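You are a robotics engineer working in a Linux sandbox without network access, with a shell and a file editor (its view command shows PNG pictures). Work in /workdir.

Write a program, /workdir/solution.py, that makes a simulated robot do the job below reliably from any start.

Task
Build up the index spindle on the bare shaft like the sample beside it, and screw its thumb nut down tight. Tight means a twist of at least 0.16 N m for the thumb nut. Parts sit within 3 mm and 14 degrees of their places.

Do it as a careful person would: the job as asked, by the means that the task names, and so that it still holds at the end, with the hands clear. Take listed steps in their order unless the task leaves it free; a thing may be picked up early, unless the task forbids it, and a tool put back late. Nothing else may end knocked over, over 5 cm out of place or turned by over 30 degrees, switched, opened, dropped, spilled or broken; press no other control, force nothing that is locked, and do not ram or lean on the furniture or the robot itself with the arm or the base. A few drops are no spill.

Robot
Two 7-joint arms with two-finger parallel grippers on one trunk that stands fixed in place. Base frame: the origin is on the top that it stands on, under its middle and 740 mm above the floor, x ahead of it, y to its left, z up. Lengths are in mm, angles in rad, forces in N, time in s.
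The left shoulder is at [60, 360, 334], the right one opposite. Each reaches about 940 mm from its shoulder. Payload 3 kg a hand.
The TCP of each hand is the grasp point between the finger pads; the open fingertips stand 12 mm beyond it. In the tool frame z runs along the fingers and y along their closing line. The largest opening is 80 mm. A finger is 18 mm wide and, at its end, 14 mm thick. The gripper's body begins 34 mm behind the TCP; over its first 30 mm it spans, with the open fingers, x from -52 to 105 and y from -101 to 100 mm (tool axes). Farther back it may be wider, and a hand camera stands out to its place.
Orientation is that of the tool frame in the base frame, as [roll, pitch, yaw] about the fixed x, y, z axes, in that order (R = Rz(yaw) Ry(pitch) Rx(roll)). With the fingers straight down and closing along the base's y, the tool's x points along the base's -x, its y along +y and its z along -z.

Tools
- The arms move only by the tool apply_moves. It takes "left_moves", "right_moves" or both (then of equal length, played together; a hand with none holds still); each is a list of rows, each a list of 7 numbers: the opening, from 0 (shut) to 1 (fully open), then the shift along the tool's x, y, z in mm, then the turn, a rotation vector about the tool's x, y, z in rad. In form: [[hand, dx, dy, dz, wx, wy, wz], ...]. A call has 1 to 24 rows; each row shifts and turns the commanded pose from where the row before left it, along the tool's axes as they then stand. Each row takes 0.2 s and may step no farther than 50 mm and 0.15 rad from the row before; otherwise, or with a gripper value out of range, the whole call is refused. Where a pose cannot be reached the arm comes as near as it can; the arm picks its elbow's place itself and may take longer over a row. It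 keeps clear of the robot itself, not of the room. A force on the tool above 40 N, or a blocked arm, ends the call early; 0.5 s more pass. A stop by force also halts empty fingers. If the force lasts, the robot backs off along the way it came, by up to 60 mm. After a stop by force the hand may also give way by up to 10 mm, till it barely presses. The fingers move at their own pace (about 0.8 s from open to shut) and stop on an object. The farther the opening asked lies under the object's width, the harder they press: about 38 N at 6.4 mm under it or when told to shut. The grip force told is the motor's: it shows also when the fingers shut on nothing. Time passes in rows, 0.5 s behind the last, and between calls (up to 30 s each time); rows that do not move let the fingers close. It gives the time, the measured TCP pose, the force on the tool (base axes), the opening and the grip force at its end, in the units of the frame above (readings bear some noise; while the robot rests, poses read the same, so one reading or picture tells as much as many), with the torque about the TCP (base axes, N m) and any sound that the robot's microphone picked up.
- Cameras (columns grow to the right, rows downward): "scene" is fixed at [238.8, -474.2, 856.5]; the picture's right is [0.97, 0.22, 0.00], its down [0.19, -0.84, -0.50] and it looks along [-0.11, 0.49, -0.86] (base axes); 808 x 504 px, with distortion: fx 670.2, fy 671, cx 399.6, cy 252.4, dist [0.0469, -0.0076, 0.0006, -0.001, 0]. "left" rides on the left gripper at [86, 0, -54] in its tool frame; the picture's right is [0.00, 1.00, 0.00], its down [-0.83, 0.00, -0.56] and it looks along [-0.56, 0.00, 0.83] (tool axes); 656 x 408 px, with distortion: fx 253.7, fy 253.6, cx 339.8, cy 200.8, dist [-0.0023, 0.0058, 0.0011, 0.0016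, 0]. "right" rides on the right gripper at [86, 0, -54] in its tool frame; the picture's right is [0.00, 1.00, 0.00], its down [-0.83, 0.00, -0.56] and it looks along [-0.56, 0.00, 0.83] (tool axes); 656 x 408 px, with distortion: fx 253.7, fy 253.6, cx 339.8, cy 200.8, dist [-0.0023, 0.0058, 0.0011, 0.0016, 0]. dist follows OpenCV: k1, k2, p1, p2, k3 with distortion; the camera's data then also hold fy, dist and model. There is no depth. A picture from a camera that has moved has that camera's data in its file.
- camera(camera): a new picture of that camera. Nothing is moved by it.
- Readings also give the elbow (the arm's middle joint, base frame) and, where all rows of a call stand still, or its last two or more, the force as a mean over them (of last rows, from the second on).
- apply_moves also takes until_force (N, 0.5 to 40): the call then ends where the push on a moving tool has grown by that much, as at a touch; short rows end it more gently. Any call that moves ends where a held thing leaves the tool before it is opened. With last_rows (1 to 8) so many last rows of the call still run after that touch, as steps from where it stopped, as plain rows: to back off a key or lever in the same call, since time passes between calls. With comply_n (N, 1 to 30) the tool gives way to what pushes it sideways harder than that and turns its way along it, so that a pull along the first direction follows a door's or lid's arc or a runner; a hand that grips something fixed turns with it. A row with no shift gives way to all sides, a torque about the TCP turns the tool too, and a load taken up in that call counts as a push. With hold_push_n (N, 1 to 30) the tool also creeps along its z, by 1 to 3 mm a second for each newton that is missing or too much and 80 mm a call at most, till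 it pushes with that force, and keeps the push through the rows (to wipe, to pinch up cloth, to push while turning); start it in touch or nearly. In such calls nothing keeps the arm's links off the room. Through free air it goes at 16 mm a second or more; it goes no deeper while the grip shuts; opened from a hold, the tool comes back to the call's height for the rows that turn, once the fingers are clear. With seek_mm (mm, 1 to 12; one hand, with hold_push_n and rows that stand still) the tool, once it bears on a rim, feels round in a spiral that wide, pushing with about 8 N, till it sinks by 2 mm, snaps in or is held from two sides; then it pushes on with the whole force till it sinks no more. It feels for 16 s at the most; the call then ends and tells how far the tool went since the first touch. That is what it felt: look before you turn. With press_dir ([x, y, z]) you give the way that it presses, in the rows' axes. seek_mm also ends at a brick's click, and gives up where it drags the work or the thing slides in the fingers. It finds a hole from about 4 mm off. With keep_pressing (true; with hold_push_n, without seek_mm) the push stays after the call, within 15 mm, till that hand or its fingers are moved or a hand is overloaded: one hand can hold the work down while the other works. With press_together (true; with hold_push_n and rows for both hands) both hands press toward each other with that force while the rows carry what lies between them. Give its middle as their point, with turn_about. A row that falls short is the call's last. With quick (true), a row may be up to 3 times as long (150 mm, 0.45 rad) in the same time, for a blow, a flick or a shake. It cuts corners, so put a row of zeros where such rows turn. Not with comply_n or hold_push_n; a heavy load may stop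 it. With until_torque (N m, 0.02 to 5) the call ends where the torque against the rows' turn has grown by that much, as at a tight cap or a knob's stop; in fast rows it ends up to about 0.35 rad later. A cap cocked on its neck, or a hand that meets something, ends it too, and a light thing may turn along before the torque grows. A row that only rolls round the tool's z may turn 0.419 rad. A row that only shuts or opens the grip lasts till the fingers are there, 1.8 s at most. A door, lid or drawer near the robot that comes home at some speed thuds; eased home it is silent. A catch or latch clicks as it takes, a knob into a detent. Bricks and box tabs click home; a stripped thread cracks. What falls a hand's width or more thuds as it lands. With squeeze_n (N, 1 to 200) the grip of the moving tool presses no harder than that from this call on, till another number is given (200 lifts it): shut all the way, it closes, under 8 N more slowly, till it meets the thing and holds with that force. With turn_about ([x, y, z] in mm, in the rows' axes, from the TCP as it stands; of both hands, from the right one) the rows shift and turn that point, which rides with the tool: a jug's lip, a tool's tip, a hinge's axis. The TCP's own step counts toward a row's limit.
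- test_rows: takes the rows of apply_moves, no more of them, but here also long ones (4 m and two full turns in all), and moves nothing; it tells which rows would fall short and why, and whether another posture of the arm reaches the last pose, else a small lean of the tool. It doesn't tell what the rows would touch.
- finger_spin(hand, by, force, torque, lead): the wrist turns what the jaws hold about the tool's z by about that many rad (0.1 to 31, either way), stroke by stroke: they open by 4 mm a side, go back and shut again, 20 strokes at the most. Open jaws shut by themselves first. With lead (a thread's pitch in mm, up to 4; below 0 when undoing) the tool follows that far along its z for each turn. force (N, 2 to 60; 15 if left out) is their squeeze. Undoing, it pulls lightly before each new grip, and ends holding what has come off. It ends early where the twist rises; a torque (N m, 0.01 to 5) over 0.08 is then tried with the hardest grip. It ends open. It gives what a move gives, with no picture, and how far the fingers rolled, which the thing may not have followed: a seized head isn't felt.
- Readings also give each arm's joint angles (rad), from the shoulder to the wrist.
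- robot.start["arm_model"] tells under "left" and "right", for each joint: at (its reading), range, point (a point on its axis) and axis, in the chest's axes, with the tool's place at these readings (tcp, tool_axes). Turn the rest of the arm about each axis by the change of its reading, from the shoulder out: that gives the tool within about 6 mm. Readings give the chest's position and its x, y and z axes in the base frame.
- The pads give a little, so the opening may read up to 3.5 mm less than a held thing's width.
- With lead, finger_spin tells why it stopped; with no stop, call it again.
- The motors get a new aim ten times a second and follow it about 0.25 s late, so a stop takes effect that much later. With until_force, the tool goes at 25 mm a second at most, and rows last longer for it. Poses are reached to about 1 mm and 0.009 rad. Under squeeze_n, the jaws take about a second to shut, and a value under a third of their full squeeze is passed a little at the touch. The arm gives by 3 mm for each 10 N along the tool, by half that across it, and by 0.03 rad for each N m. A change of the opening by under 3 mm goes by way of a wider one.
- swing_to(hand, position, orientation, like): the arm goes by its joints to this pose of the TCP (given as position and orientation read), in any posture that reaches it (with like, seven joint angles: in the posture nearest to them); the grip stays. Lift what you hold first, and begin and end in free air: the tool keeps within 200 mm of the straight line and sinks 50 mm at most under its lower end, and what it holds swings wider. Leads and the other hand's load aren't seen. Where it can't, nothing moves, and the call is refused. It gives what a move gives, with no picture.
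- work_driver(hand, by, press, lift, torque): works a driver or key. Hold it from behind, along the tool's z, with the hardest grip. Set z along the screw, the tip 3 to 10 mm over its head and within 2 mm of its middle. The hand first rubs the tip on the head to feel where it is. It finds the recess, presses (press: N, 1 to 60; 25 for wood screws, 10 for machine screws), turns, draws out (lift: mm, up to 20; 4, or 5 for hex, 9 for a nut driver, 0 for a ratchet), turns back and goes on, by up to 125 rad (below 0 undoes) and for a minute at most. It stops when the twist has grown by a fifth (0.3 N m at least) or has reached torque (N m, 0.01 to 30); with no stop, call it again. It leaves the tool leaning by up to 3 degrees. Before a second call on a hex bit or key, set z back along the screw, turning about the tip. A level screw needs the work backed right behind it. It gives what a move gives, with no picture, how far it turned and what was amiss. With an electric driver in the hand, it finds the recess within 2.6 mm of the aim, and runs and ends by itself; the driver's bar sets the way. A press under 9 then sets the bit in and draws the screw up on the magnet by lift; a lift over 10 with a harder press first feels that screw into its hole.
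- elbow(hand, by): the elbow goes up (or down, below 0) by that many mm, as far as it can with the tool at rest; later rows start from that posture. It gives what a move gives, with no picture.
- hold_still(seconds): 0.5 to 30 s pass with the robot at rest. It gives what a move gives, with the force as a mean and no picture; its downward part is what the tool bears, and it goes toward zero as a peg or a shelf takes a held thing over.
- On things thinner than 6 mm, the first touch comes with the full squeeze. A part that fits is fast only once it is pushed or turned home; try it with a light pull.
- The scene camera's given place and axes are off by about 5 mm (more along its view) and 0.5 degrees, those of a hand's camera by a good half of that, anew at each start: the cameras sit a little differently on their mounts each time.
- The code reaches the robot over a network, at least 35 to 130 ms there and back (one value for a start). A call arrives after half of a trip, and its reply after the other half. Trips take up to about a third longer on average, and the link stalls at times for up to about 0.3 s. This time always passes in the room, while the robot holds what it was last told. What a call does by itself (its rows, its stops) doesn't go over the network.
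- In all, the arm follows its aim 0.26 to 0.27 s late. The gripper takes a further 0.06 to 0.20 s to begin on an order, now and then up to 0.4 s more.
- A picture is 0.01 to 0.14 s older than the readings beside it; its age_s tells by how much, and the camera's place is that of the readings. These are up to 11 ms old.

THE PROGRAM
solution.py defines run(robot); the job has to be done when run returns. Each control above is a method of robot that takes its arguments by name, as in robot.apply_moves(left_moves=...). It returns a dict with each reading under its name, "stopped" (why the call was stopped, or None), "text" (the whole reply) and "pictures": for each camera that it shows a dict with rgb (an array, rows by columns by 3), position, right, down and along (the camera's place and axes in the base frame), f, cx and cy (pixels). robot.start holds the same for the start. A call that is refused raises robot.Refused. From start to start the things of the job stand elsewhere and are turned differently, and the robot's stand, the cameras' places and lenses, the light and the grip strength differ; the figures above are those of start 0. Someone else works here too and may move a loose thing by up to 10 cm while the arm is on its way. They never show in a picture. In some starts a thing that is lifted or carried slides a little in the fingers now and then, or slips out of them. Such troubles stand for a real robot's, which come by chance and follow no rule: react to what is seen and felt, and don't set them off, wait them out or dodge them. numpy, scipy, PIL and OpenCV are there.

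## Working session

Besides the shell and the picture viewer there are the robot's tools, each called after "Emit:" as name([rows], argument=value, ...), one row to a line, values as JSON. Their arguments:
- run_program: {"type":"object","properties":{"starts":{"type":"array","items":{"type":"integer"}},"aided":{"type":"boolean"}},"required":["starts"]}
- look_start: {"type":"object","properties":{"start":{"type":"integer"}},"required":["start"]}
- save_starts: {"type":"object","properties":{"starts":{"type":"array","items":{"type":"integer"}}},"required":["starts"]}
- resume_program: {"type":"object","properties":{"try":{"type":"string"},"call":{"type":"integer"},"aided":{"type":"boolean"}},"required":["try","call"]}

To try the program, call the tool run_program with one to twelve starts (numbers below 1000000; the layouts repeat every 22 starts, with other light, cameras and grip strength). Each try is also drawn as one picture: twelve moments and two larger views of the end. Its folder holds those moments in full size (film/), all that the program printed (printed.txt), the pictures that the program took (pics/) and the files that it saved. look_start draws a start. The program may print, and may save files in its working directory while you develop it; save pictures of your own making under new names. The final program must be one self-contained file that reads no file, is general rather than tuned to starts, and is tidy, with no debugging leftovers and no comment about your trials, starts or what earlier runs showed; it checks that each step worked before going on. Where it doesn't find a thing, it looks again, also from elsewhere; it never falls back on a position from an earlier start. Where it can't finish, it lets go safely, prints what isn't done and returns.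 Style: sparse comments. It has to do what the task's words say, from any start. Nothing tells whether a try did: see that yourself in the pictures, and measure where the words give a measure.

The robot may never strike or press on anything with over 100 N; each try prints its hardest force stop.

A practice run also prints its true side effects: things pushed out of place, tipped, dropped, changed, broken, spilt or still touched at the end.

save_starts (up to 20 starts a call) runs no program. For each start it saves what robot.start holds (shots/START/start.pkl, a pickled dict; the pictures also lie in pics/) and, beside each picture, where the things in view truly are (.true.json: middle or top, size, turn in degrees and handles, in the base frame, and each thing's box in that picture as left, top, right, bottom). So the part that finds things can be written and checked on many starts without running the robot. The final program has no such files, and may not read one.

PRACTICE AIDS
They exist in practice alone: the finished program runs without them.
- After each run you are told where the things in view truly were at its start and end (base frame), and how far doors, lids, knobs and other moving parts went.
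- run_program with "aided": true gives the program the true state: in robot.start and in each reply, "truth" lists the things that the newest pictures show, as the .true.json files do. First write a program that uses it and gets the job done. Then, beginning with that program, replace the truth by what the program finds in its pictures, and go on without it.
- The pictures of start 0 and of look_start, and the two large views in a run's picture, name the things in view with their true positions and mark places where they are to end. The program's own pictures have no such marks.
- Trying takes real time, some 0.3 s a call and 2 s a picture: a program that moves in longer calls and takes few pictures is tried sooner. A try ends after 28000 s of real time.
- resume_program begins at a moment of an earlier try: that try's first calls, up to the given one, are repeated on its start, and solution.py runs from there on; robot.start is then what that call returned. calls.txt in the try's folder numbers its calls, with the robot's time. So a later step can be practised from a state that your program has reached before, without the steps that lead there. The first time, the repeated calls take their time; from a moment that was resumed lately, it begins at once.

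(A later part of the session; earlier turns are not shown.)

```bash
cd /workdir/dev; ls; cat build.sh; wc -l s_*.py d_log.py; cat s_kin.py
```

```text
build.sh
crop.py
d_job.py
d_log.py
e1.py
e10.py
e11.py
e2.py
e3.py
e4.py
e5.py
e6.py
e7.py
e8.py
e9.py
ed.py
kin0.py
kin1.py
mont.py
old
ov.py
s_arm.py
s_eye.py
s_job.py
s_kin.py
s_plan.py
s_reach.py
s_see.py
t_hard.py
t_plan.py
t_probe.py
t_probe2.py
t_probe3.py
t_probe4.py
t_probe5.py
t_probe6.py
t_reach.py
t_ref.py
t_tight.py
v1.py
v10.py
v11.py
v12.py
v13.py
v2.py
v3.py
v4.py
v5.py
v6.py
v7.py
v8.py
v9.py
v_cal.py
v_cal2.py
v_cal3.py
vlib.py
vn.py
vt.py
x2.py
xlib.py
#!/bin/bash
# build.sh [extra files]: no argument = final program
cd /workdir/dev; cat s_kin.py s_see.py s_plan.py s_arm.py s_eye.py s_job.py "$@" > ../solution.py; python -c "import ast;ast.parse(open('../solution.py').read())"; wc -l ../solution.py
   94 s_arm.py
  180 s_eye.py
  236 s_job.py
  284 s_kin.py
  374 s_plan.py
   25 s_reach.py
  325 s_see.py
  142 d_log.py
 1660 total
"""Builds the index spindle like its sample and tightens the thumb nut."""
from contextlib import suppress
from dataclasses import dataclass
from functools import cached_property, partial
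from itertools import permutations, product

import cv2
import numpy as np
from scipy import ndimage
from scipy.optimize import least_squares
from scipy.spatial.transform import Rotation

# ---------------------------------------------------------------- arm model

HANDS = ("left", "right")
OTHER = {"left": "right", "right": "left"}
SIDE = {"left": 1.0, "right": -1.0}
SHOULDER = {h: np.array([60.0, 360.0 * SIDE[h], 334.0]) for h in HANDS}
SIGN = {"left": np.array([-1.0, 1, -1, 1, -1, 1, -1]), "right": np.ones(7)}
Q_LO = np.array([-2.862, -1.728, -2.862, 0.105, -2.862, -0.576, -3.648])
Q_HI = np.array([2.862, 1.728, 2.862, 3.037, 2.862, 3.124, 2.077])
LEVER = np.array([500.0, 550, 400, 500, 220, 240, 110])
UPPER = np.array([82.5, 0, 316])
FORE = np.array([-82.5, 0, 384])
WRIST_OFFSET, TOOL_LENGTH = 88.0, 207.0
CAMERA_AT, CAMERA_ALONG = np.array([86.0, 0, -54]), np.array([-0.56, 0, 0.83])
UP = np.array([0.0, 0, 1])
PARK = np.array([-1.57, 0.1, 0, 1.75, 0, 1.6, 0])


def rot(axis, angle):
    c, s = np.cos(angle), np.sin(angle)
    i, j = (axis + 1) % 3, (axis + 2) % 3
    R = np.zeros(np.shape(angle) + (3, 3))
    R[..., axis, axis] = 1
    R[..., i, i] = R[..., j, j] = c
    R[..., i, j], R[..., j, i] = -s, s
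    return R


def wrap(angle):
    return (angle + np.pi) % (2 * np.pi) - np.pi


def rotvec(R):
    return Rotation.from_matrix(R).as_rotvec()


def turned(vector):
    return Rotation.from_rotvec(vector).as_matrix()


def compose(a, b):
    return a[0] + a[1] @ b[0], a[1] @ b[1]


def relative(a, b):
    """The pose b in the frame of the pose a."""
    return a[1].T @ (b[0] - a[0]), a[1].T @ b[1]


def tool_axes(yaw, pitch=0.0):
    """Fingers down, the camera looking toward `yaw`; a positive pitch raises the camera."""
    return rot(2, yaw) @ np.diag([-1.0, 1, -1]) @ rot(1, pitch)


def forward(hand, q):
    """Axes and origins of the links; the last of each is the tool's."""
    a = np.asarray(q, float) * SIGN[hand]
    R = [rot(2, a[..., 0])]
    for j in range(1, 7):
        R.append(R[-1] @ rot(1 if j % 2 else 2, a[..., j]))
    shoulder = np.broadcast_to(SHOULDER[hand], a.shape[:-1] + (3,))
    elbow = shoulder + R[2] @ UPPER
    wrist = elbow + R[3] @ FORE
    flange = wrist - WRIST_OFFSET * R[5][..., 0]
    return R, [shoulder, shoulder, elbow, elbow, wrist, flange, flange + TOOL_LENGTH * R[6][..., 2]]


def tool_pose(hand, q):
    R, at = forward(hand, q)
    return at[6], R[6]


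def limit_room(q):
    return np.minimum(q - Q_LO, Q_HI - q).min(-1)


def postures(hand, p, R, step=0.05):
    """All joint solutions for a tool pose, sampled along the last joint."""
    q7 = np.arange(Q_LO[6], Q_HI[6], step) * SIGN[hand][6]
    R6 = R @ rot(2, -q7)
    wrist = p - TOOL_LENGTH * R[:, 2] + WRIST_OFFSET * R6[:, :, 0]
    v = np.einsum("nji,nj->ni", R6, SHOULDER[hand] - wrist)
    a, b = np.linalg.norm(UPPER), np.linalg.norm(FORE)
    c = (a * a + b * b - (v * v).sum(1)) / (2 * a * b)
    q4 = np.pi + np.arcsin(UPPER[0] / a) - np.arcsin(FORE[0] / b) - np.arccos(np.clip(c, -1, 1))
    u = -FORE - rot(1, -q4) @ UPPER
    sine = -v[:, 1] / u[:, 0]
    real = (abs(c) < 1) & (abs(sine) < 1)
    first = np.arcsin(np.clip(sine, -1, 1))
    middle, found = (Q_LO + Q_HI) / 2, []
    for q5 in (first, np.pi - first):
        q6 = np.arctan2(u[:, 0] * np.cos(q5), u[:, 2]) - np.arctan2(v[:, 0], v[:, 2])
        R3 = R6 @ rot(1, -q6) @ rot(2, -q5) @ rot(1, -q4)
        for s in (1, -1):
            q1 = np.arctan2(s * R3[:, 1, 2], s * R3[:, 0, 2])
            q2 = s * np.arccos(np.clip(R3[:, 2, 2], -1, 1))
            q3 = np.arctan2(s * R3[:, 2, 1], -s * R3[:, 2, 0])
            q = wrap(np.stack([q1, q2, q3, q4, q5, q6, q7], 1) * SIGN[hand] - middle) + middle
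            found.append(q[real & (limit_room(q) > 0)])
    return np.concatenate(found)


def follow(hand, q, p, R, rounds=4):
    """The joints after a short tool move to (p, R) with the least joint motion."""
    q = np.array(q, float)
    for _ in range(rounds):
        axes, at = forward(hand, q)
        w = np.stack([axes[j][..., 1 if j % 2 else 2] * SIGN[hand][j] for j in range(7)], -2)
        pivots = np.stack([at[j] for j in (0, 0, 0, 2, 4, 4, 5)], -2)
        J = np.concatenate([np.cross(w, at[6][..., None, :] - pivots) / 300, w], -1)
        spin = 0.5 * np.cross(np.swapaxes(axes[6], -1, -2), np.swapaxes(R, -1, -2)).sum(-2)
        error = np.concatenate([(p - at[6]) / 300, spin], -1)
        gram = np.swapaxes(J, -1, -2) @ J + 1e-4 * np.eye(6)
        q = q + (J @ np.linalg.solve(gram, error[..., None]))[..., 0]
    return q


# ---------------------------------------------------------------- clearance and paths

def ball_row(a, b, n, radius):
    return [[*c, radius] for c in np.linspace(a, b, n)]


LINK_BALLS = [np.array(b, float) for b in (
    [[0, -75, 0, 56], [0, -45, -70, 56], [0, 0, 0, 58]],
    [[0, 75, 0, 56], [0, 45, 70, 56]] + ball_row([0, 0, 120], [0, 0, 240], 3, 58),
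    ball_row([0, -57, 0], [0, 57, 0], 3, 57) + [[-50, 35, -45, 57]],
    [[-50, -35, 45, 57]] + ball_row([-82.5, 0, 90], [-82.5, 0, 180], 3, 57),
    [[0, 40, -160, 45], [0, 72, -115, 35], [0, 85, -65, 34], [0, 78, 0, 53], [0, 15, 0, 52]],
    [[0, 0, -35, 50], [45, 0, -15, 50], [88, -8, 0, 50], [0, 0, 25, 48]],
    [[0, 0, -135, 46], [45, -45, -135, 26], [45, 45, -135, 26], [-36, 0, -62, 22], [92, 0, -64, 20], [0, 0, -8, 30]]
    + ball_row([0, -72, -65], [0, 72, -65], 5, 34))]
RADII = np.concatenate([b[:, 3] for b in LINK_BALLS])
LINK = np.concatenate([[j] * len(b) for j, b in enumerate(LINK_BALLS)])
HAND_BODY = np.array(
    [[0, 0, -150, 46], [45, -45, -135, 26], [45, 45, -135, 26], [0, 0, -100, 32], [92, 0, -64, 19]]
    + [[28 * np.cos(a), 28 * np.sin(a), -125, 17] for a in np.arange(8) * np.pi / 4]
    + ball_row([36, 0, -93], [70, 0, -77], 4, 8) + ball_row([0, 30, -84], [0, 72, -84], 3, 24)
    + [b for x in (-12, 12) for b in ball_row([x, -95, -40], [x, 95, -40], 17, 6)]
    + [b for z in (-52, -69, -86) for b in ball_row([0, -84, z], [0, 84, z], 11, 18.5)]
    + [[-45, y, z, 9] for y in (-10, 10) for z in (-52, -64, -76)])
FINGER = np.array([[x, y, z, 6.5] for x in (-3.5, 3.5) for y, z in ((7, 6), (7, -3), (13, -14), (20, -26))])
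POLE, PLATE = (0, 0, 19, 2000), ([-105, -26, 86], [73, 26, 110])
FEET = [(0, 0, 51, 47), (0, 0, 47, 66), (0, 0, 33, 90)] + [post for x, y, _ in SHOULDER.values() for post in (
    (x, y, 105, 151), (x, y, 66, 334), (x - 62, y, 0, 16, (93, 95)), (x - 60, y, 0, 75, (80, 80)))]


def hand_balls(opening):
    finger = FINGER + [0, opening / 2, 0, 0]
    return np.vstack([HAND_BODY, finger, finger * [1, -1, 1, 1]])


def arm_balls(hand, q):
    R, at = forward(hand, np.atleast_2d(q))
    return np.concatenate([at[j][:, None] + b[:, :3] @ R[j].transpose(0, 2, 1) for j, b in enumerate(LINK_BALLS)], 1)


def to_post(c, x, y, radius, top, half=(0, 0), yaw=0.0):
    """Distance to an upright cylinder, or to a slab with the given half sides and rounded by `radius`."""
    across = c[..., :2] - (x, y)
    if any(half):
        across = np.maximum(abs(across @ rot(2, yaw)[:2, :2]) - half, 0)
    side, above = np.hypot(across[..., 0], across[..., 1]) - radius, c[..., 2] - top
    return np.hypot(np.maximum(side, 0), np.maximum(above, 0)) + np.minimum(np.maximum(side, above), 0)


def to_box(c, low, high):
    d = np.maximum(low - c, c - np.array(high))
    return np.linalg.norm(np.maximum(d, 0), axis=-1) + np.minimum(d.max(-1), 0)


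def between_balls(a, ra, b, rb):
    square = (a * a).sum(-1)[..., None] + (b * b).sum(-1)[..., None, :] - 2 * a @ np.swapaxes(b, -1, -2)
    return (np.sqrt(np.maximum(square, 0)) - ra[:, None] - rb).min((-1, -2))


class Space:
    """What one arm has to keep clear of: the room, the robot and the things (see to_post)."""

    def __init__(self, hand, other_q, wall, things, opening):
        self.hand, self.wall, self.things, self.balls = hand, wall, things, hand_balls(opening)
        other = arm_balls(OTHER[hand], other_q)[0]
        near = abs(other[:, 1]) < 560
        self.other, self.other_radii = other[near], RADII[near]

    def cell(self, c):
        """Distance to the wall, the robot's post and the room's far sides."""
        return np.minimum.reduce([self.wall - c[..., 0], c[..., 0] + 400, 1030 - abs(c[..., 1]), to_post(c, *POLE),
                                  np.maximum(540 - abs(c[..., 1]), c[..., 2] - 330), to_box(c, *PLATE)])

    def hand_room(self, p, R):
        c = p[..., None, :] + self.balls[:, :3] @ np.swapaxes(R, -1, -2)
        floor = c[..., 2] + 99 * (np.arange(len(self.balls)) >= len(HAND_BODY))
        d = np.minimum.reduce([self.cell(c), floor] + [to_post(c, *post) for post in FEET + self.things])
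        return (d - self.balls[:, 3]).min(-1)

    def arm_room(self, q):
        """The least distance of the arm above the hand to anything, with some allowance."""
        c = arm_balls(self.hand, q)
        upper, near, far = (LINK >= 1) & (LINK <= 5), LINK <= 1, LINK >= 4
        above = c[..., 2] - np.where(far, 0, 100)
        low = far & (c[..., 2] - RADII < 150) & upper
        if low.any():
            above[low] = np.minimum.reduce([above[low]] + [to_post(c[low], *post) for post in FEET + self.things])
        columns = [to_post(c[:, far], x, y, 58, z) for x, y, z in SHOULDER.values()]
        return np.minimum.reduce([
            (np.minimum(self.cell(c[:, upper]), above[:, upper]) - RADII[upper]).min(1) - 8,
            (np.minimum(*columns) - RADII[far]).min(1) - 4,
            between_balls(c[:, far], RADII[far], c[:, near], RADII[near]),
            between_balls(c[:, LINK >= 2], RADII[LINK >= 2], self.other, self.other_radii) - 13])

    def travel_room(self, q):
        """The least distance to anything, with the tool well above the bench and the joints off their limits."""
        p, R = tool_pose(self.hand, q)
        return np.minimum.reduce([self.hand_room(p, R), self.arm_room(q), p[:, 2] - 45, 400 * limit_room(q) + 10])


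def joint_distance(a, b):
    return np.linalg.norm((a - b) * LEVER, axis=-1)


def plan_path(space, start, goal, rng, margin=22.0, effort=500):
    """Joint waypoints from start to goal (two growing trees, then shortcuts), or None."""
    ends = np.array([start, goal])
    at_ends = space.travel_room(ends) - 2

    def free_part(a, b):
        q = np.linspace(a, b, int(joint_distance(a, b) / 14) + 2)[1:]
        need = np.minimum(margin, (at_ends + 0.06 * joint_distance(q[:, None], ends)).min(1))
        bad = np.flatnonzero(space.travel_room(q) < need)
        return (b, True) if not len(bad) else (q[bad[0] - 3] if bad[0] >= 5 else None, False)

    def sample():
        if rng.random() < 0.5:
            p = rng.uniform([100, -300, 150], [380, 300, 520])
            q = postures(space.hand, p, tool_axes(rng.uniform(-np.pi, np.pi)), 0.15)
            if len(q):
                return q[np.argmin(joint_distance(q, ends[rng.integers(2)]) + rng.uniform(0, 900, len(q)))]
        q = start + rng.random() * (goal - start) + rng.normal(size=7) * rng.uniform(0.1, 0.8)
        return np.clip(q, Q_LO + 0.05, Q_HI - 0.05)

    def grow(tree, target):
        nearest = min(tree, key=lambda branch: joint_distance(branch[-1], target))
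        q, arrived = free_part(nearest[-1], target)
        if q is not None:
            tree.append(nearest + [q])
        return q, arrived

    if free_part(start, goal)[1]:
        return [start, goal]
    trees = [[start]], [[goal]]
    for n in range(effort):
        q, _ = grow(trees[n % 2], sample())
        if q is not None and grow(trees[1 - n % 2], q)[1]:
            path = trees[0][-1] + trees[1][-1][-2::-1]
            break
    else:
        return None
    for _ in range(40):
        if len(path) < 3:
            break
        i, j = sorted(rng.choice(len(path) - 1, 2, replace=False))
        a, b = (path[k] + rng.random() * (path[k + 1] - path[k]) for k in (i, j))
        if free_part(a, b)[1]:
            path = path[:i + 1] + [a, b] + path[j + 1:]
    short = [path.pop(0)]
    while path:
        k = next((k for k in range(len(path) - 1, 0, -1) if free_part(short[-1], path[k])[1]), 0)
        short.append(path[k])
        path = path[k + 1:]
    return short
```

```bash
cd /workdir/dev; cat s_see.py
```

```text
# ---------------------------------------------------------------- pictures

FINGER_OUTLINE = ([(0, 12.5), (15, 12.5), (15, -6), (0, -6)], [(15, 12.5), (4, -6), (11, -27), (28, -27)],
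                  [(0, -26), (28, -26), (28, -40), (0, -40)])
COLOURS = {"mat": (0, 0, 0), "grey": (0.26, 0.12, 0.04), "black": (0.24, 0.22, -0.1), "brown": (0.45, 0.03, -0.14),
           "red": (0.9, 0.11, -0.06), "yellow": (0.38, -0.45, 0), "blue": (-0.11, 0.5, -0.04)}


@dataclass
class Mount:
    """A camera's place and axes (right, down, along) on what carries it, with the correction found for them."""
    position: np.ndarray
    axes: np.ndarray
    error: np.ndarray

    @classmethod
    def given(cls, picture, tool):
        axes = Rotation.from_matrix(np.stack([picture[k] for k in ("right", "down", "along")], 1)).as_matrix()
        return cls(*relative(tool, (picture["position"], axes)), np.zeros(6))


class View:
    """A picture without distortion. For a hand's camera, `opening` tells where the fingers block the sight."""

    def __init__(self, picture, mount, tool, opening=None):
        self.mount, self.tool, self.edge_maps = mount, tool, {}
        self.K = np.array([[picture["f"], 0, picture["cx"]], [0, picture["fy"], picture["cy"]], [0, 0, 1]], float)
        size = picture["rgb"].shape[1::-1]
        source = cv2.initUndistortRectifyMap(self.K, np.array(picture["dist"], float), None, self.K, size, cv2.CV_32FC2)[0]
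        self.rgb = cv2.remap(picture["rgb"].astype(np.float32), source, None, cv2.INTER_CUBIC, borderMode=cv2.BORDER_REPLICATE)
        self.free = ((source > 1) & (source < np.subtract(size, 2))).all(2).astype(np.uint8)
        if opening is not None:
            pieces = [[(x, side * (opening / 2 + y), z) for x in (-10, 10) for y, z in outline]
                      for side in (-1, 1) for outline in FINGER_OUTLINE]
            for corners in pieces + [list(product((-18, 18), (-100, 100), (-33, -60)))]:
                self.cover(self.free, tool[0] + corners @ tool[1].T)
            self.free = cv2.erode(self.free, np.ones((5, 5)))

    def camera(self):
        given = compose(self.tool, (self.mount.position, self.mount.axes))
        return compose(given, (self.mount.error[:3], turned(self.mount.error[3:])))

    def pixels(self, points):
        p, R = self.camera()
        seen = (points - p) @ (self.K @ R.T).T
        return seen[..., :2] / np.maximum(seen[..., 2:], 1)

    def at_level(self, pixels, z):
        """Where the lines of sight through the pixels come down to the height z."""
        p, R = self.camera()
        rays = np.concatenate([pixels, np.ones_like(pixels[..., :1])], -1) @ (R @ np.linalg.inv(self.K)).T
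        return p + rays * ((z - p[2]) / np.minimum(rays[..., 2], -1e-3))[..., None]

    def cover(self, image, points):
        """Blacks out what the convex hull of the points hides."""
        p, R = self.camera()
        corners = np.clip(self.pixels(points[(points - p) @ R[:, 2] > 5]), -1e4, 1e4).round().astype(np.int32)
        if len(corners):
            cv2.fillConvexPoly(image, cv2.convexHull(corners), 0)

    @cached_property
    def colours(self):
        """For each pixel the number of its colour in COLOURS, judged against the green mat."""
        light = np.log(cv2.GaussianBlur(self.rgb, (0, 0), 0.8).clip(0) + 8)
        tone = np.dstack([light[..., 0] - light[..., 1], light[..., 2] - light[..., 1], 0.12 * light[..., 1]])
        green = (tone[..., 0] < -0.15) & (abs(tone[..., 1] + 0.13) < 0.15)
        tone -= np.median(tone[green], 0) if green.sum() > 500 else (-0.27, -0.13, 0.56)
        return np.argmin([((tone - colour) ** 2).sum(2) for colour in COLOURS.values()], 0)

    def shows(self, colour):
        return (self.colours == list(COLOURS).index(colour)) * self.free

    def edge_match(self, pixels, normals, blur):
        """How clearly edges with these normals show at the pixels (about 1 if they do), and if the sight is free."""
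        if blur not in self.edge_maps:
            grey = self.rgb.mean(2, keepdims=True)
            smooth = cv2.GaussianBlur(grey + 2 * (self.rgb - grey), (0, 0), 0.6)
            gx, gy = (cv2.Scharr(smooth, -1, dx, 1 - dx) for dx in (1, 0))
            power = (gx * gx + gy * gy).sum(2)
            level = cv2.GaussianBlur(power, (0, 0), 2.5) + 12 * np.median(power)
            field = np.dstack([(gx * gx - gy * gy).sum(2), 2 * (gx * gy).sum(2)]) * (self.free / level / 2)[..., None]
            field = cv2.GaussianBlur(field, (0, 0), blur) * np.hypot(1, blur) if blur else field
            self.edge_maps[blur] = np.dstack([field, self.free]).astype(np.float32)
        c, s, free = np.moveaxis(sample(self.edge_maps[blur], pixels), -1, 0)
        x, y = normals[..., 0], normals[..., 1]
        return np.clip((x * x - y * y) * c + 2 * x * y * s, -0.2, 1.5) * free, free


def sample(image, pixels):
    pixels = np.clip(pixels, -9, 9999).astype(np.float32)
    return cv2.remap(image, pixels, None, cv2.INTER_LINEAR)


# ---------------------------------------------------------------- shapes

UPRIGHT = np.diag([3, 3, 0, 0, 0, 0.3])[[0, 1, 5]]
ANY_WAY = np.diag([3, 3, 1.5, 0.25, 0.25, 0.3])


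def ring(radius, z, angles):
    return np.stack([radius * np.cos(angles), radius * np.sin(angles), z + 0 * angles], -1)


class Shape:
    """The edges of a part made of round solids (radius, bottom, top, half angle); the bore's flat faces along x."""

    def __init__(self, solids, bore, flat=None, slots=None):
        self.pieces, self.solids, self.keyed = [], solids, flat is not None
        self.height = max(solid[2] for solid in solids)
        for r, low, high, spread in solids:
            angles = np.pi + np.linspace(-spread, spread, int(spread * (6 + r / 5)) + 1)
            out = ring(1, 0, (angles[1:] + angles[:-1]) / 2)
            for z, face in ((high, UP), (low, -UP)):
                if not any(wider > r and a <= z <= b and whole == np.pi for wider, a, b, whole in solids):
                    self.add(ring(r, z, angles), face, out)
                for side in (-1, 1) if spread < np.pi else ():
                    angle = np.pi + side * spread
                    self.add(ring(np.linspace(solids[0][0], r, 6), z, np.full(6, angle)), face, side * ring(1, 0, angle + np.pi / 2))
        for z, face in ((self.height, UP), (0, -UP)):
            corner = np.arccos((flat or bore) / bore)
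            hole = ring(bore, z, np.linspace(corner, 2 * np.pi - corner, 17))
            self.add(np.vstack([hole, np.linspace(hole[-1], hole[0], 7)[1:]]) if flat else hole, face, face)
            for angle, side in product(np.arange(8) * np.pi / 4 if slots else (), (-1, 1)):
                self.add(np.array([[x, side * slots[2], min(z, solids[1][2])] for x in slots[:2]]) @ rot(2, angle).T, face, face)
        self.points, self.steps, self.first, self.second = map(np.concatenate, zip(*self.pieces))
        self.flanks = np.array([(r, low + t * (high - low), side, (high - low) / 4) for r, low, high, _ in solids
                                for t in (0.2, 0.4, 0.6, 0.8) for side in (-1, 1) if high - low > 3]).T
        self.steps = np.vstack([self.steps, np.outer(self.flanks[3], UP)])
        self.middle, self.size = (self.points.min(0) + self.points.max(0)) / 2, np.ptp(self.points[:, 0]) / 2
        self.cloud = np.vstack([ring(radius, z, np.pi + np.linspace(-spread, spread, int(spread * radius / 2) + 2))
                                for r, low, high, spread in solids for radius in np.arange(r, 7, -4) for z in (low, high)])

    def add(self, line, first, second):
        """An edge between two faces with these normals."""
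        steps = np.diff(line, axis=0)
        self.pieces.append((line[1:] - steps / 2, steps, first + 0 * steps, second + 0 * steps))

    def seen_from(self, eye):
        """For many eyes, the points of the edges and of the flanks' outlines, and which of them show."""
        r, z, side, _ = self.flanks
        away, way = np.hypot(eye[:, :1], eye[:, 1:2]), np.arctan2(eye[:, 1:2], eye[:, :1])
        flanks = ring(r, z, way + side * np.arccos(r / np.maximum(away, r)))
        points = np.hstack([np.broadcast_to(self.points, (len(eye), *self.points.shape)), flanks])
        first, second = (eye @ normal.T > (self.points * normal).sum(1) for normal in (self.first, self.second))
        shown = np.hstack([first | second, away > r])
        (px, py, pz), (x, y, z) = np.moveaxis(points, -1, 0), np.moveaxis(eye[:, None] - points, -1, 0)
        nearest = -(px * x + py * y) / (x * x + y * y + 1e-6)
        for r, low, high, spread in self.solids if len(self.solids) > 1 else ():
            a, b = (low + 0.1 - pz) / (z + 1e-6), (high - 0.1 - pz) / (z + 1e-6)
            enter, leave = np.maximum(np.minimum(a, b), 0), np.maximum(a, b)
            t = np.clip(nearest, enter, leave)
            distance = np.hypot(px + t * x, py + t * y)
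            shown &= (leave < 0) | (distance > r - 0.3) | (-px - t * x < np.cos(spread) * distance)
        return points, shown

    def outline(self, view, at, R):
        """For many poses, the edges' pixels, their normals in the picture and their lengths (mm) where they show."""
        eye, axes = view.camera()
        points, shown = self.seen_from(np.einsum("ni,nij->nj", eye - at, R))
        to_picture = (view.K @ axes.T @ R).transpose(0, 2, 1)
        seen = points @ to_picture + ((at - eye) @ axes @ view.K.T)[:, None]
        pixels, steps = seen[..., :2] / np.maximum(seen[..., 2:], 1), self.steps @ to_picture
        dx, dy = np.moveaxis(steps[..., :2] - pixels * steps[..., 2:], -1, 0) / view.K[0, 0]
        length = np.hypot(dx, dy) + 1e-6
        return pixels, np.stack([dy / length, -dx / length], -1), length * shown

    def evidence(self, views, at, R, blur=0):
        """For many poses, the length of the edges in sight and how much of it the pictures bear out."""
        total = 0
        for view in views:
            pixels, normals, length = self.outline(view, at, R)
            match, free = view.edge_match(pixels, normals, blur)
            total += (np.array([free, match]) * length).sum(-1)
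        return total

    def score(self, views, at, R, blur=0):
        length, found = self.evidence(views, at, R, blur)
        return found - 0.3 * length

    def clearness(self, views, pose):
        length, found = self.evidence(views, pose[0][None], pose[1][None])[:, 0]
        return found / (length + 20)

    def moved(self, pose, by):
        R = turned(by[..., 3:]) @ pose[1]
        return pose[0] + by[..., :3] + (pose[1] - R) @ self.middle, R

    def refine(self, views, pose, spread, reaches=(3, 2, 1.5, 1.2, 1, 1, 1, 1)):
        """Draws the edges to those in the pictures. `spread` has a likely shift and turn for each freedom."""
        x, trials = np.zeros(len(spread)), 0.01 * np.eye(len(spread) + 1, len(spread), -1)
        for reach in reaches:
            stiffness, pull, offsets = np.eye(len(x)), -x, reach * np.linspace(-2.5, 2.5, 21)
            for view in views:
                pixels, normals, length = self.outline(view, *self.moved(pose, (x + trials) @ spread))
                slope = ((pixels[1:] - pixels[0]) * normals[0]).sum(-1) / 0.01
                match = view.edge_match(pixels[0] + offsets[:, None, None] * normals[0], normals[0], 0)[0]
                odds = np.maximum(match, 0) ** 3 * np.exp(-0.5 * (offsets[:, None] / reach) ** 2)
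                sure = odds.max(0) / (odds.max(0) + 0.1)
                weighted = slope * length[0] * sure / reach ** 2
                stiffness += weighted @ slope.T
                pull += weighted @ (offsets @ odds / (odds.sum(0) + 1e-9))
            x = x + np.linalg.solve(stiffness, pull)
        return self.moved(pose, x @ spread)

    def best(self, views, at, R, spread, blur, count):
        """Refines the most promising of many poses and gives the best."""
        chunks = np.array_split(np.arange(len(at)), len(at) // 400 + 1)
        scores = np.concatenate([self.score(views, at[k], R[k], blur) for k in chunks])
        poses = []
        for _ in range(count):
            k = np.argmax(scores)
            poses.append(self.refine(views, (at[k], R[k]), spread, (1.5 * blur, blur, 0.7 * blur + 0.3, 1.2, 1, 1)))
            scores[(np.linalg.norm(at - at[k], axis=1) < 3) & ((R * R[k]).sum(1)[:, 0 if self.keyed else 2::2].min(1) > 0.97)] -= 1e3
        best = poses[np.argmax(self.score(views, *map(np.array, zip(*poses))))]
        return self.refine(views, self.best_turn(views, self.refine(views, best, spread)), spread, (1,) * 8)

    def best_turn(self, views, pose):
        """The pose turned about the part's own axis so that the flat of the bore fits best."""
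        R = pose[1] @ rot(2, np.radians(np.arange(0, 360 if self.keyed else 1, 1.5)))
        scores = self.score(views, np.tile(pose[0], (len(R), 1)), R)
        return pose[0], R[np.argmax(ndimage.gaussian_filter1d(scores, 2, mode="wrap"))]

    def search(self, views, spot, levels, rng, tipped):
        """The pose of a part that shows round the spot and rests on one of the levels, upright or in any way."""
        n = 5000 if tipped else 700
        tilt = np.where(rng.random(n) < 0.5, rng.choice([np.pi / 2, np.pi], n), np.arccos(rng.uniform(-1, 1, n))) * tipped
        R = rot(2, rng.uniform(0, 2 * np.pi, n)) @ rot(1, tilt) @ rot(2, rng.uniform(0, 2 * np.pi, n))
        height = rng.choice(levels, n) - (R[:, 2] @ (self.points - self.middle).T).min(1)
        eye = views[0].camera()[0]
        middle = eye + np.outer((height - eye[2]) / (spot[2] - eye[2]), spot - eye) + rng.normal(size=(n, 3)) * (3, 3, 0)
        blur = np.clip(round(2 * views[0].K[0, 0] / np.linalg.norm(spot - eye)), 1, 4)
        return self.best(views, middle - R @ self.middle, R, ANY_WAY if tipped else UPRIGHT, blur, 30 if tipped else 8)


# ---------------------------------------------------------------- finding things

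SCREWS = np.array([(x, y, 23.2) for x in (-28, 28) for y in (-38, 38)])


def grid(low, high, z, step):
    x, y = np.mgrid[low[0]:high[0] + step / 2:step, low[1]:high[1] + step / 2:step]
    return np.dstack([x, y, np.full_like(x, z)])


def bench_grid(z, step):
    return grid((-100.0, -520.0), (520.0, 520.0), z, step)


def placed(points, place):
    return points @ rot(2, place[2]).T + (*place[:2], 0)


def screw_likeness(view, points):
    """How much each point of a level grid looks like a bright screw head on a black plate."""
    step, pixels = points[1, 0, 0] - points[0, 0, 0], view.pixels(points)
    r = step * np.hypot(*np.mgrid[-int(6 / step):int(6 / step) + 1, -int(6 / step):int(6 / step) + 1])
    grey = np.pad(sample(view.rgb.mean(2), pixels), len(r) // 2, "edge")
    likeness = cv2.matchTemplate(grey, np.exp(-((r - 2) / 1.4) ** 2).astype(np.float32), cv2.TM_CCOEFF_NORMED)
    black = cv2.blur(sample(view.shows("black").astype(np.float32), pixels), (int(16 / step) | 1,) * 2)
    return likeness * (black > 0.5) * (cv2.blur(sample(view.shows("grey").astype(np.float32), pixels), r.shape) > 0.03)


def find_plates(views):
    """The places (x, y, turn) of the black base plates, known by their screws."""
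    points = bench_grid(SCREWS[0, 2], 1.0)
    seen = np.max([screw_likeness(view, points) for view in views], 0)
    seen = cv2.GaussianBlur(cv2.dilate((seen > 0.7).astype(np.float32), np.ones((5, 5))), (0, 0), 2)
    turns = np.pi + np.radians(np.arange(-90, 90, 2))
    votes = np.array([sum(np.roll(seen, -corner.round().astype(int)[:2], (0, 1)) for corner in placed(SCREWS, (0, 0, turn)))[::2, ::2]
                      for turn in turns])
    plates = []
    while votes.max() > 2.1:
        k, i, j = np.unravel_index(votes.argmax(), votes.shape)
        plates.append(np.array([*points[2 * i, 2 * j, :2], turns[k]]))
        votes[:, np.linalg.norm(points[::2, ::2, :2] - plates[-1][:2], axis=2) < 80] = 0
    return plates


def screw_pixels(view, plate, reach):
    """The numbers and the pixels of those screws of a plate that show within `reach` mm of where they are expected."""
    found = []
    for n, screw in enumerate(placed(SCREWS, plate)):
        points = grid(screw - reach - 8, screw + reach + 8, screw[2], 0.4)
        likeness, points = screw_likeness(view, points)[20:-20, 20:-20], points[20:-20, 20:-20]
        peak = np.linalg.norm(points - points.reshape(-1, 3)[likeness.argmax()], axis=2) < 2
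        if likeness.max() > 0.75:
            weight = peak * np.maximum(likeness - 0.9 * likeness.max(), 0)
            found.append((n, view.pixels((points * weight[..., None]).sum((0, 1)) / weight.sum())))
    return found


def adjust(views, plate, reach, mount=None):
    """The plate's place by its screws in the views; with a mount, that is corrected too. None if too few show."""
    sightings = [(view, n, pixel) for view in views for n, pixel in screw_pixels(view, plate, reach)]
    if len(sightings) < (10 if mount else 2):
        return None
    likely = np.array([3, 3, 0.05, 2, 2, 4, 0.005, 0.005, 0.005])[:9 if mount else 3]

    def misses(x):
        if mount:
            mount.error = x[3:] * likely[3:]
        screws = placed(SCREWS, plate + x[:3] * likely[:3])
        return np.concatenate([view.pixels(screws[n]) - pixel for view, n, pixel in sightings] + [0.15 * x])

    x = least_squares(misses, np.zeros(len(likely)), loss="soft_l1", f_scale=0.3).x
    return plate + x[:3] * likely[:3] if np.median(abs(misses(x))) < 0.6 else None


def find_wall(views):
    """How far ahead the mat ends, if that is seen."""
    points = bench_grid(0.0, 2.0)
    mat, wall = (sum(sample(view.shows(colour), view.pixels(points)).sum(1) for view in views) for colour in ("mat", "grey"))
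    ends = np.flatnonzero((mat[:-4] > 60) & (mat[4:] < 0.1 * mat[:-4]) & (wall[4:] > 60))
    return points[ends[-1], 0, 0] if len(ends) else None


def spots_of(view, mask, radius):
    """The middles of the patches of about this radius (mm) in the mask, as points a little above the bench."""
    points = bench_grid(9.0, 2.0)
    flat = sample(mask.astype(np.float32), view.pixels(points))
    patch = cv2.GaussianBlur(flat, (0, 0), 0.3 * radius) - cv2.GaussianBlur(flat, (0, 0), 0.7 * radius)
    peaks = (patch == ndimage.maximum_filter(patch, int(radius))) & (patch > 0.15)
    return points[peaks][np.argsort(-patch[peaks])[:4]]
```

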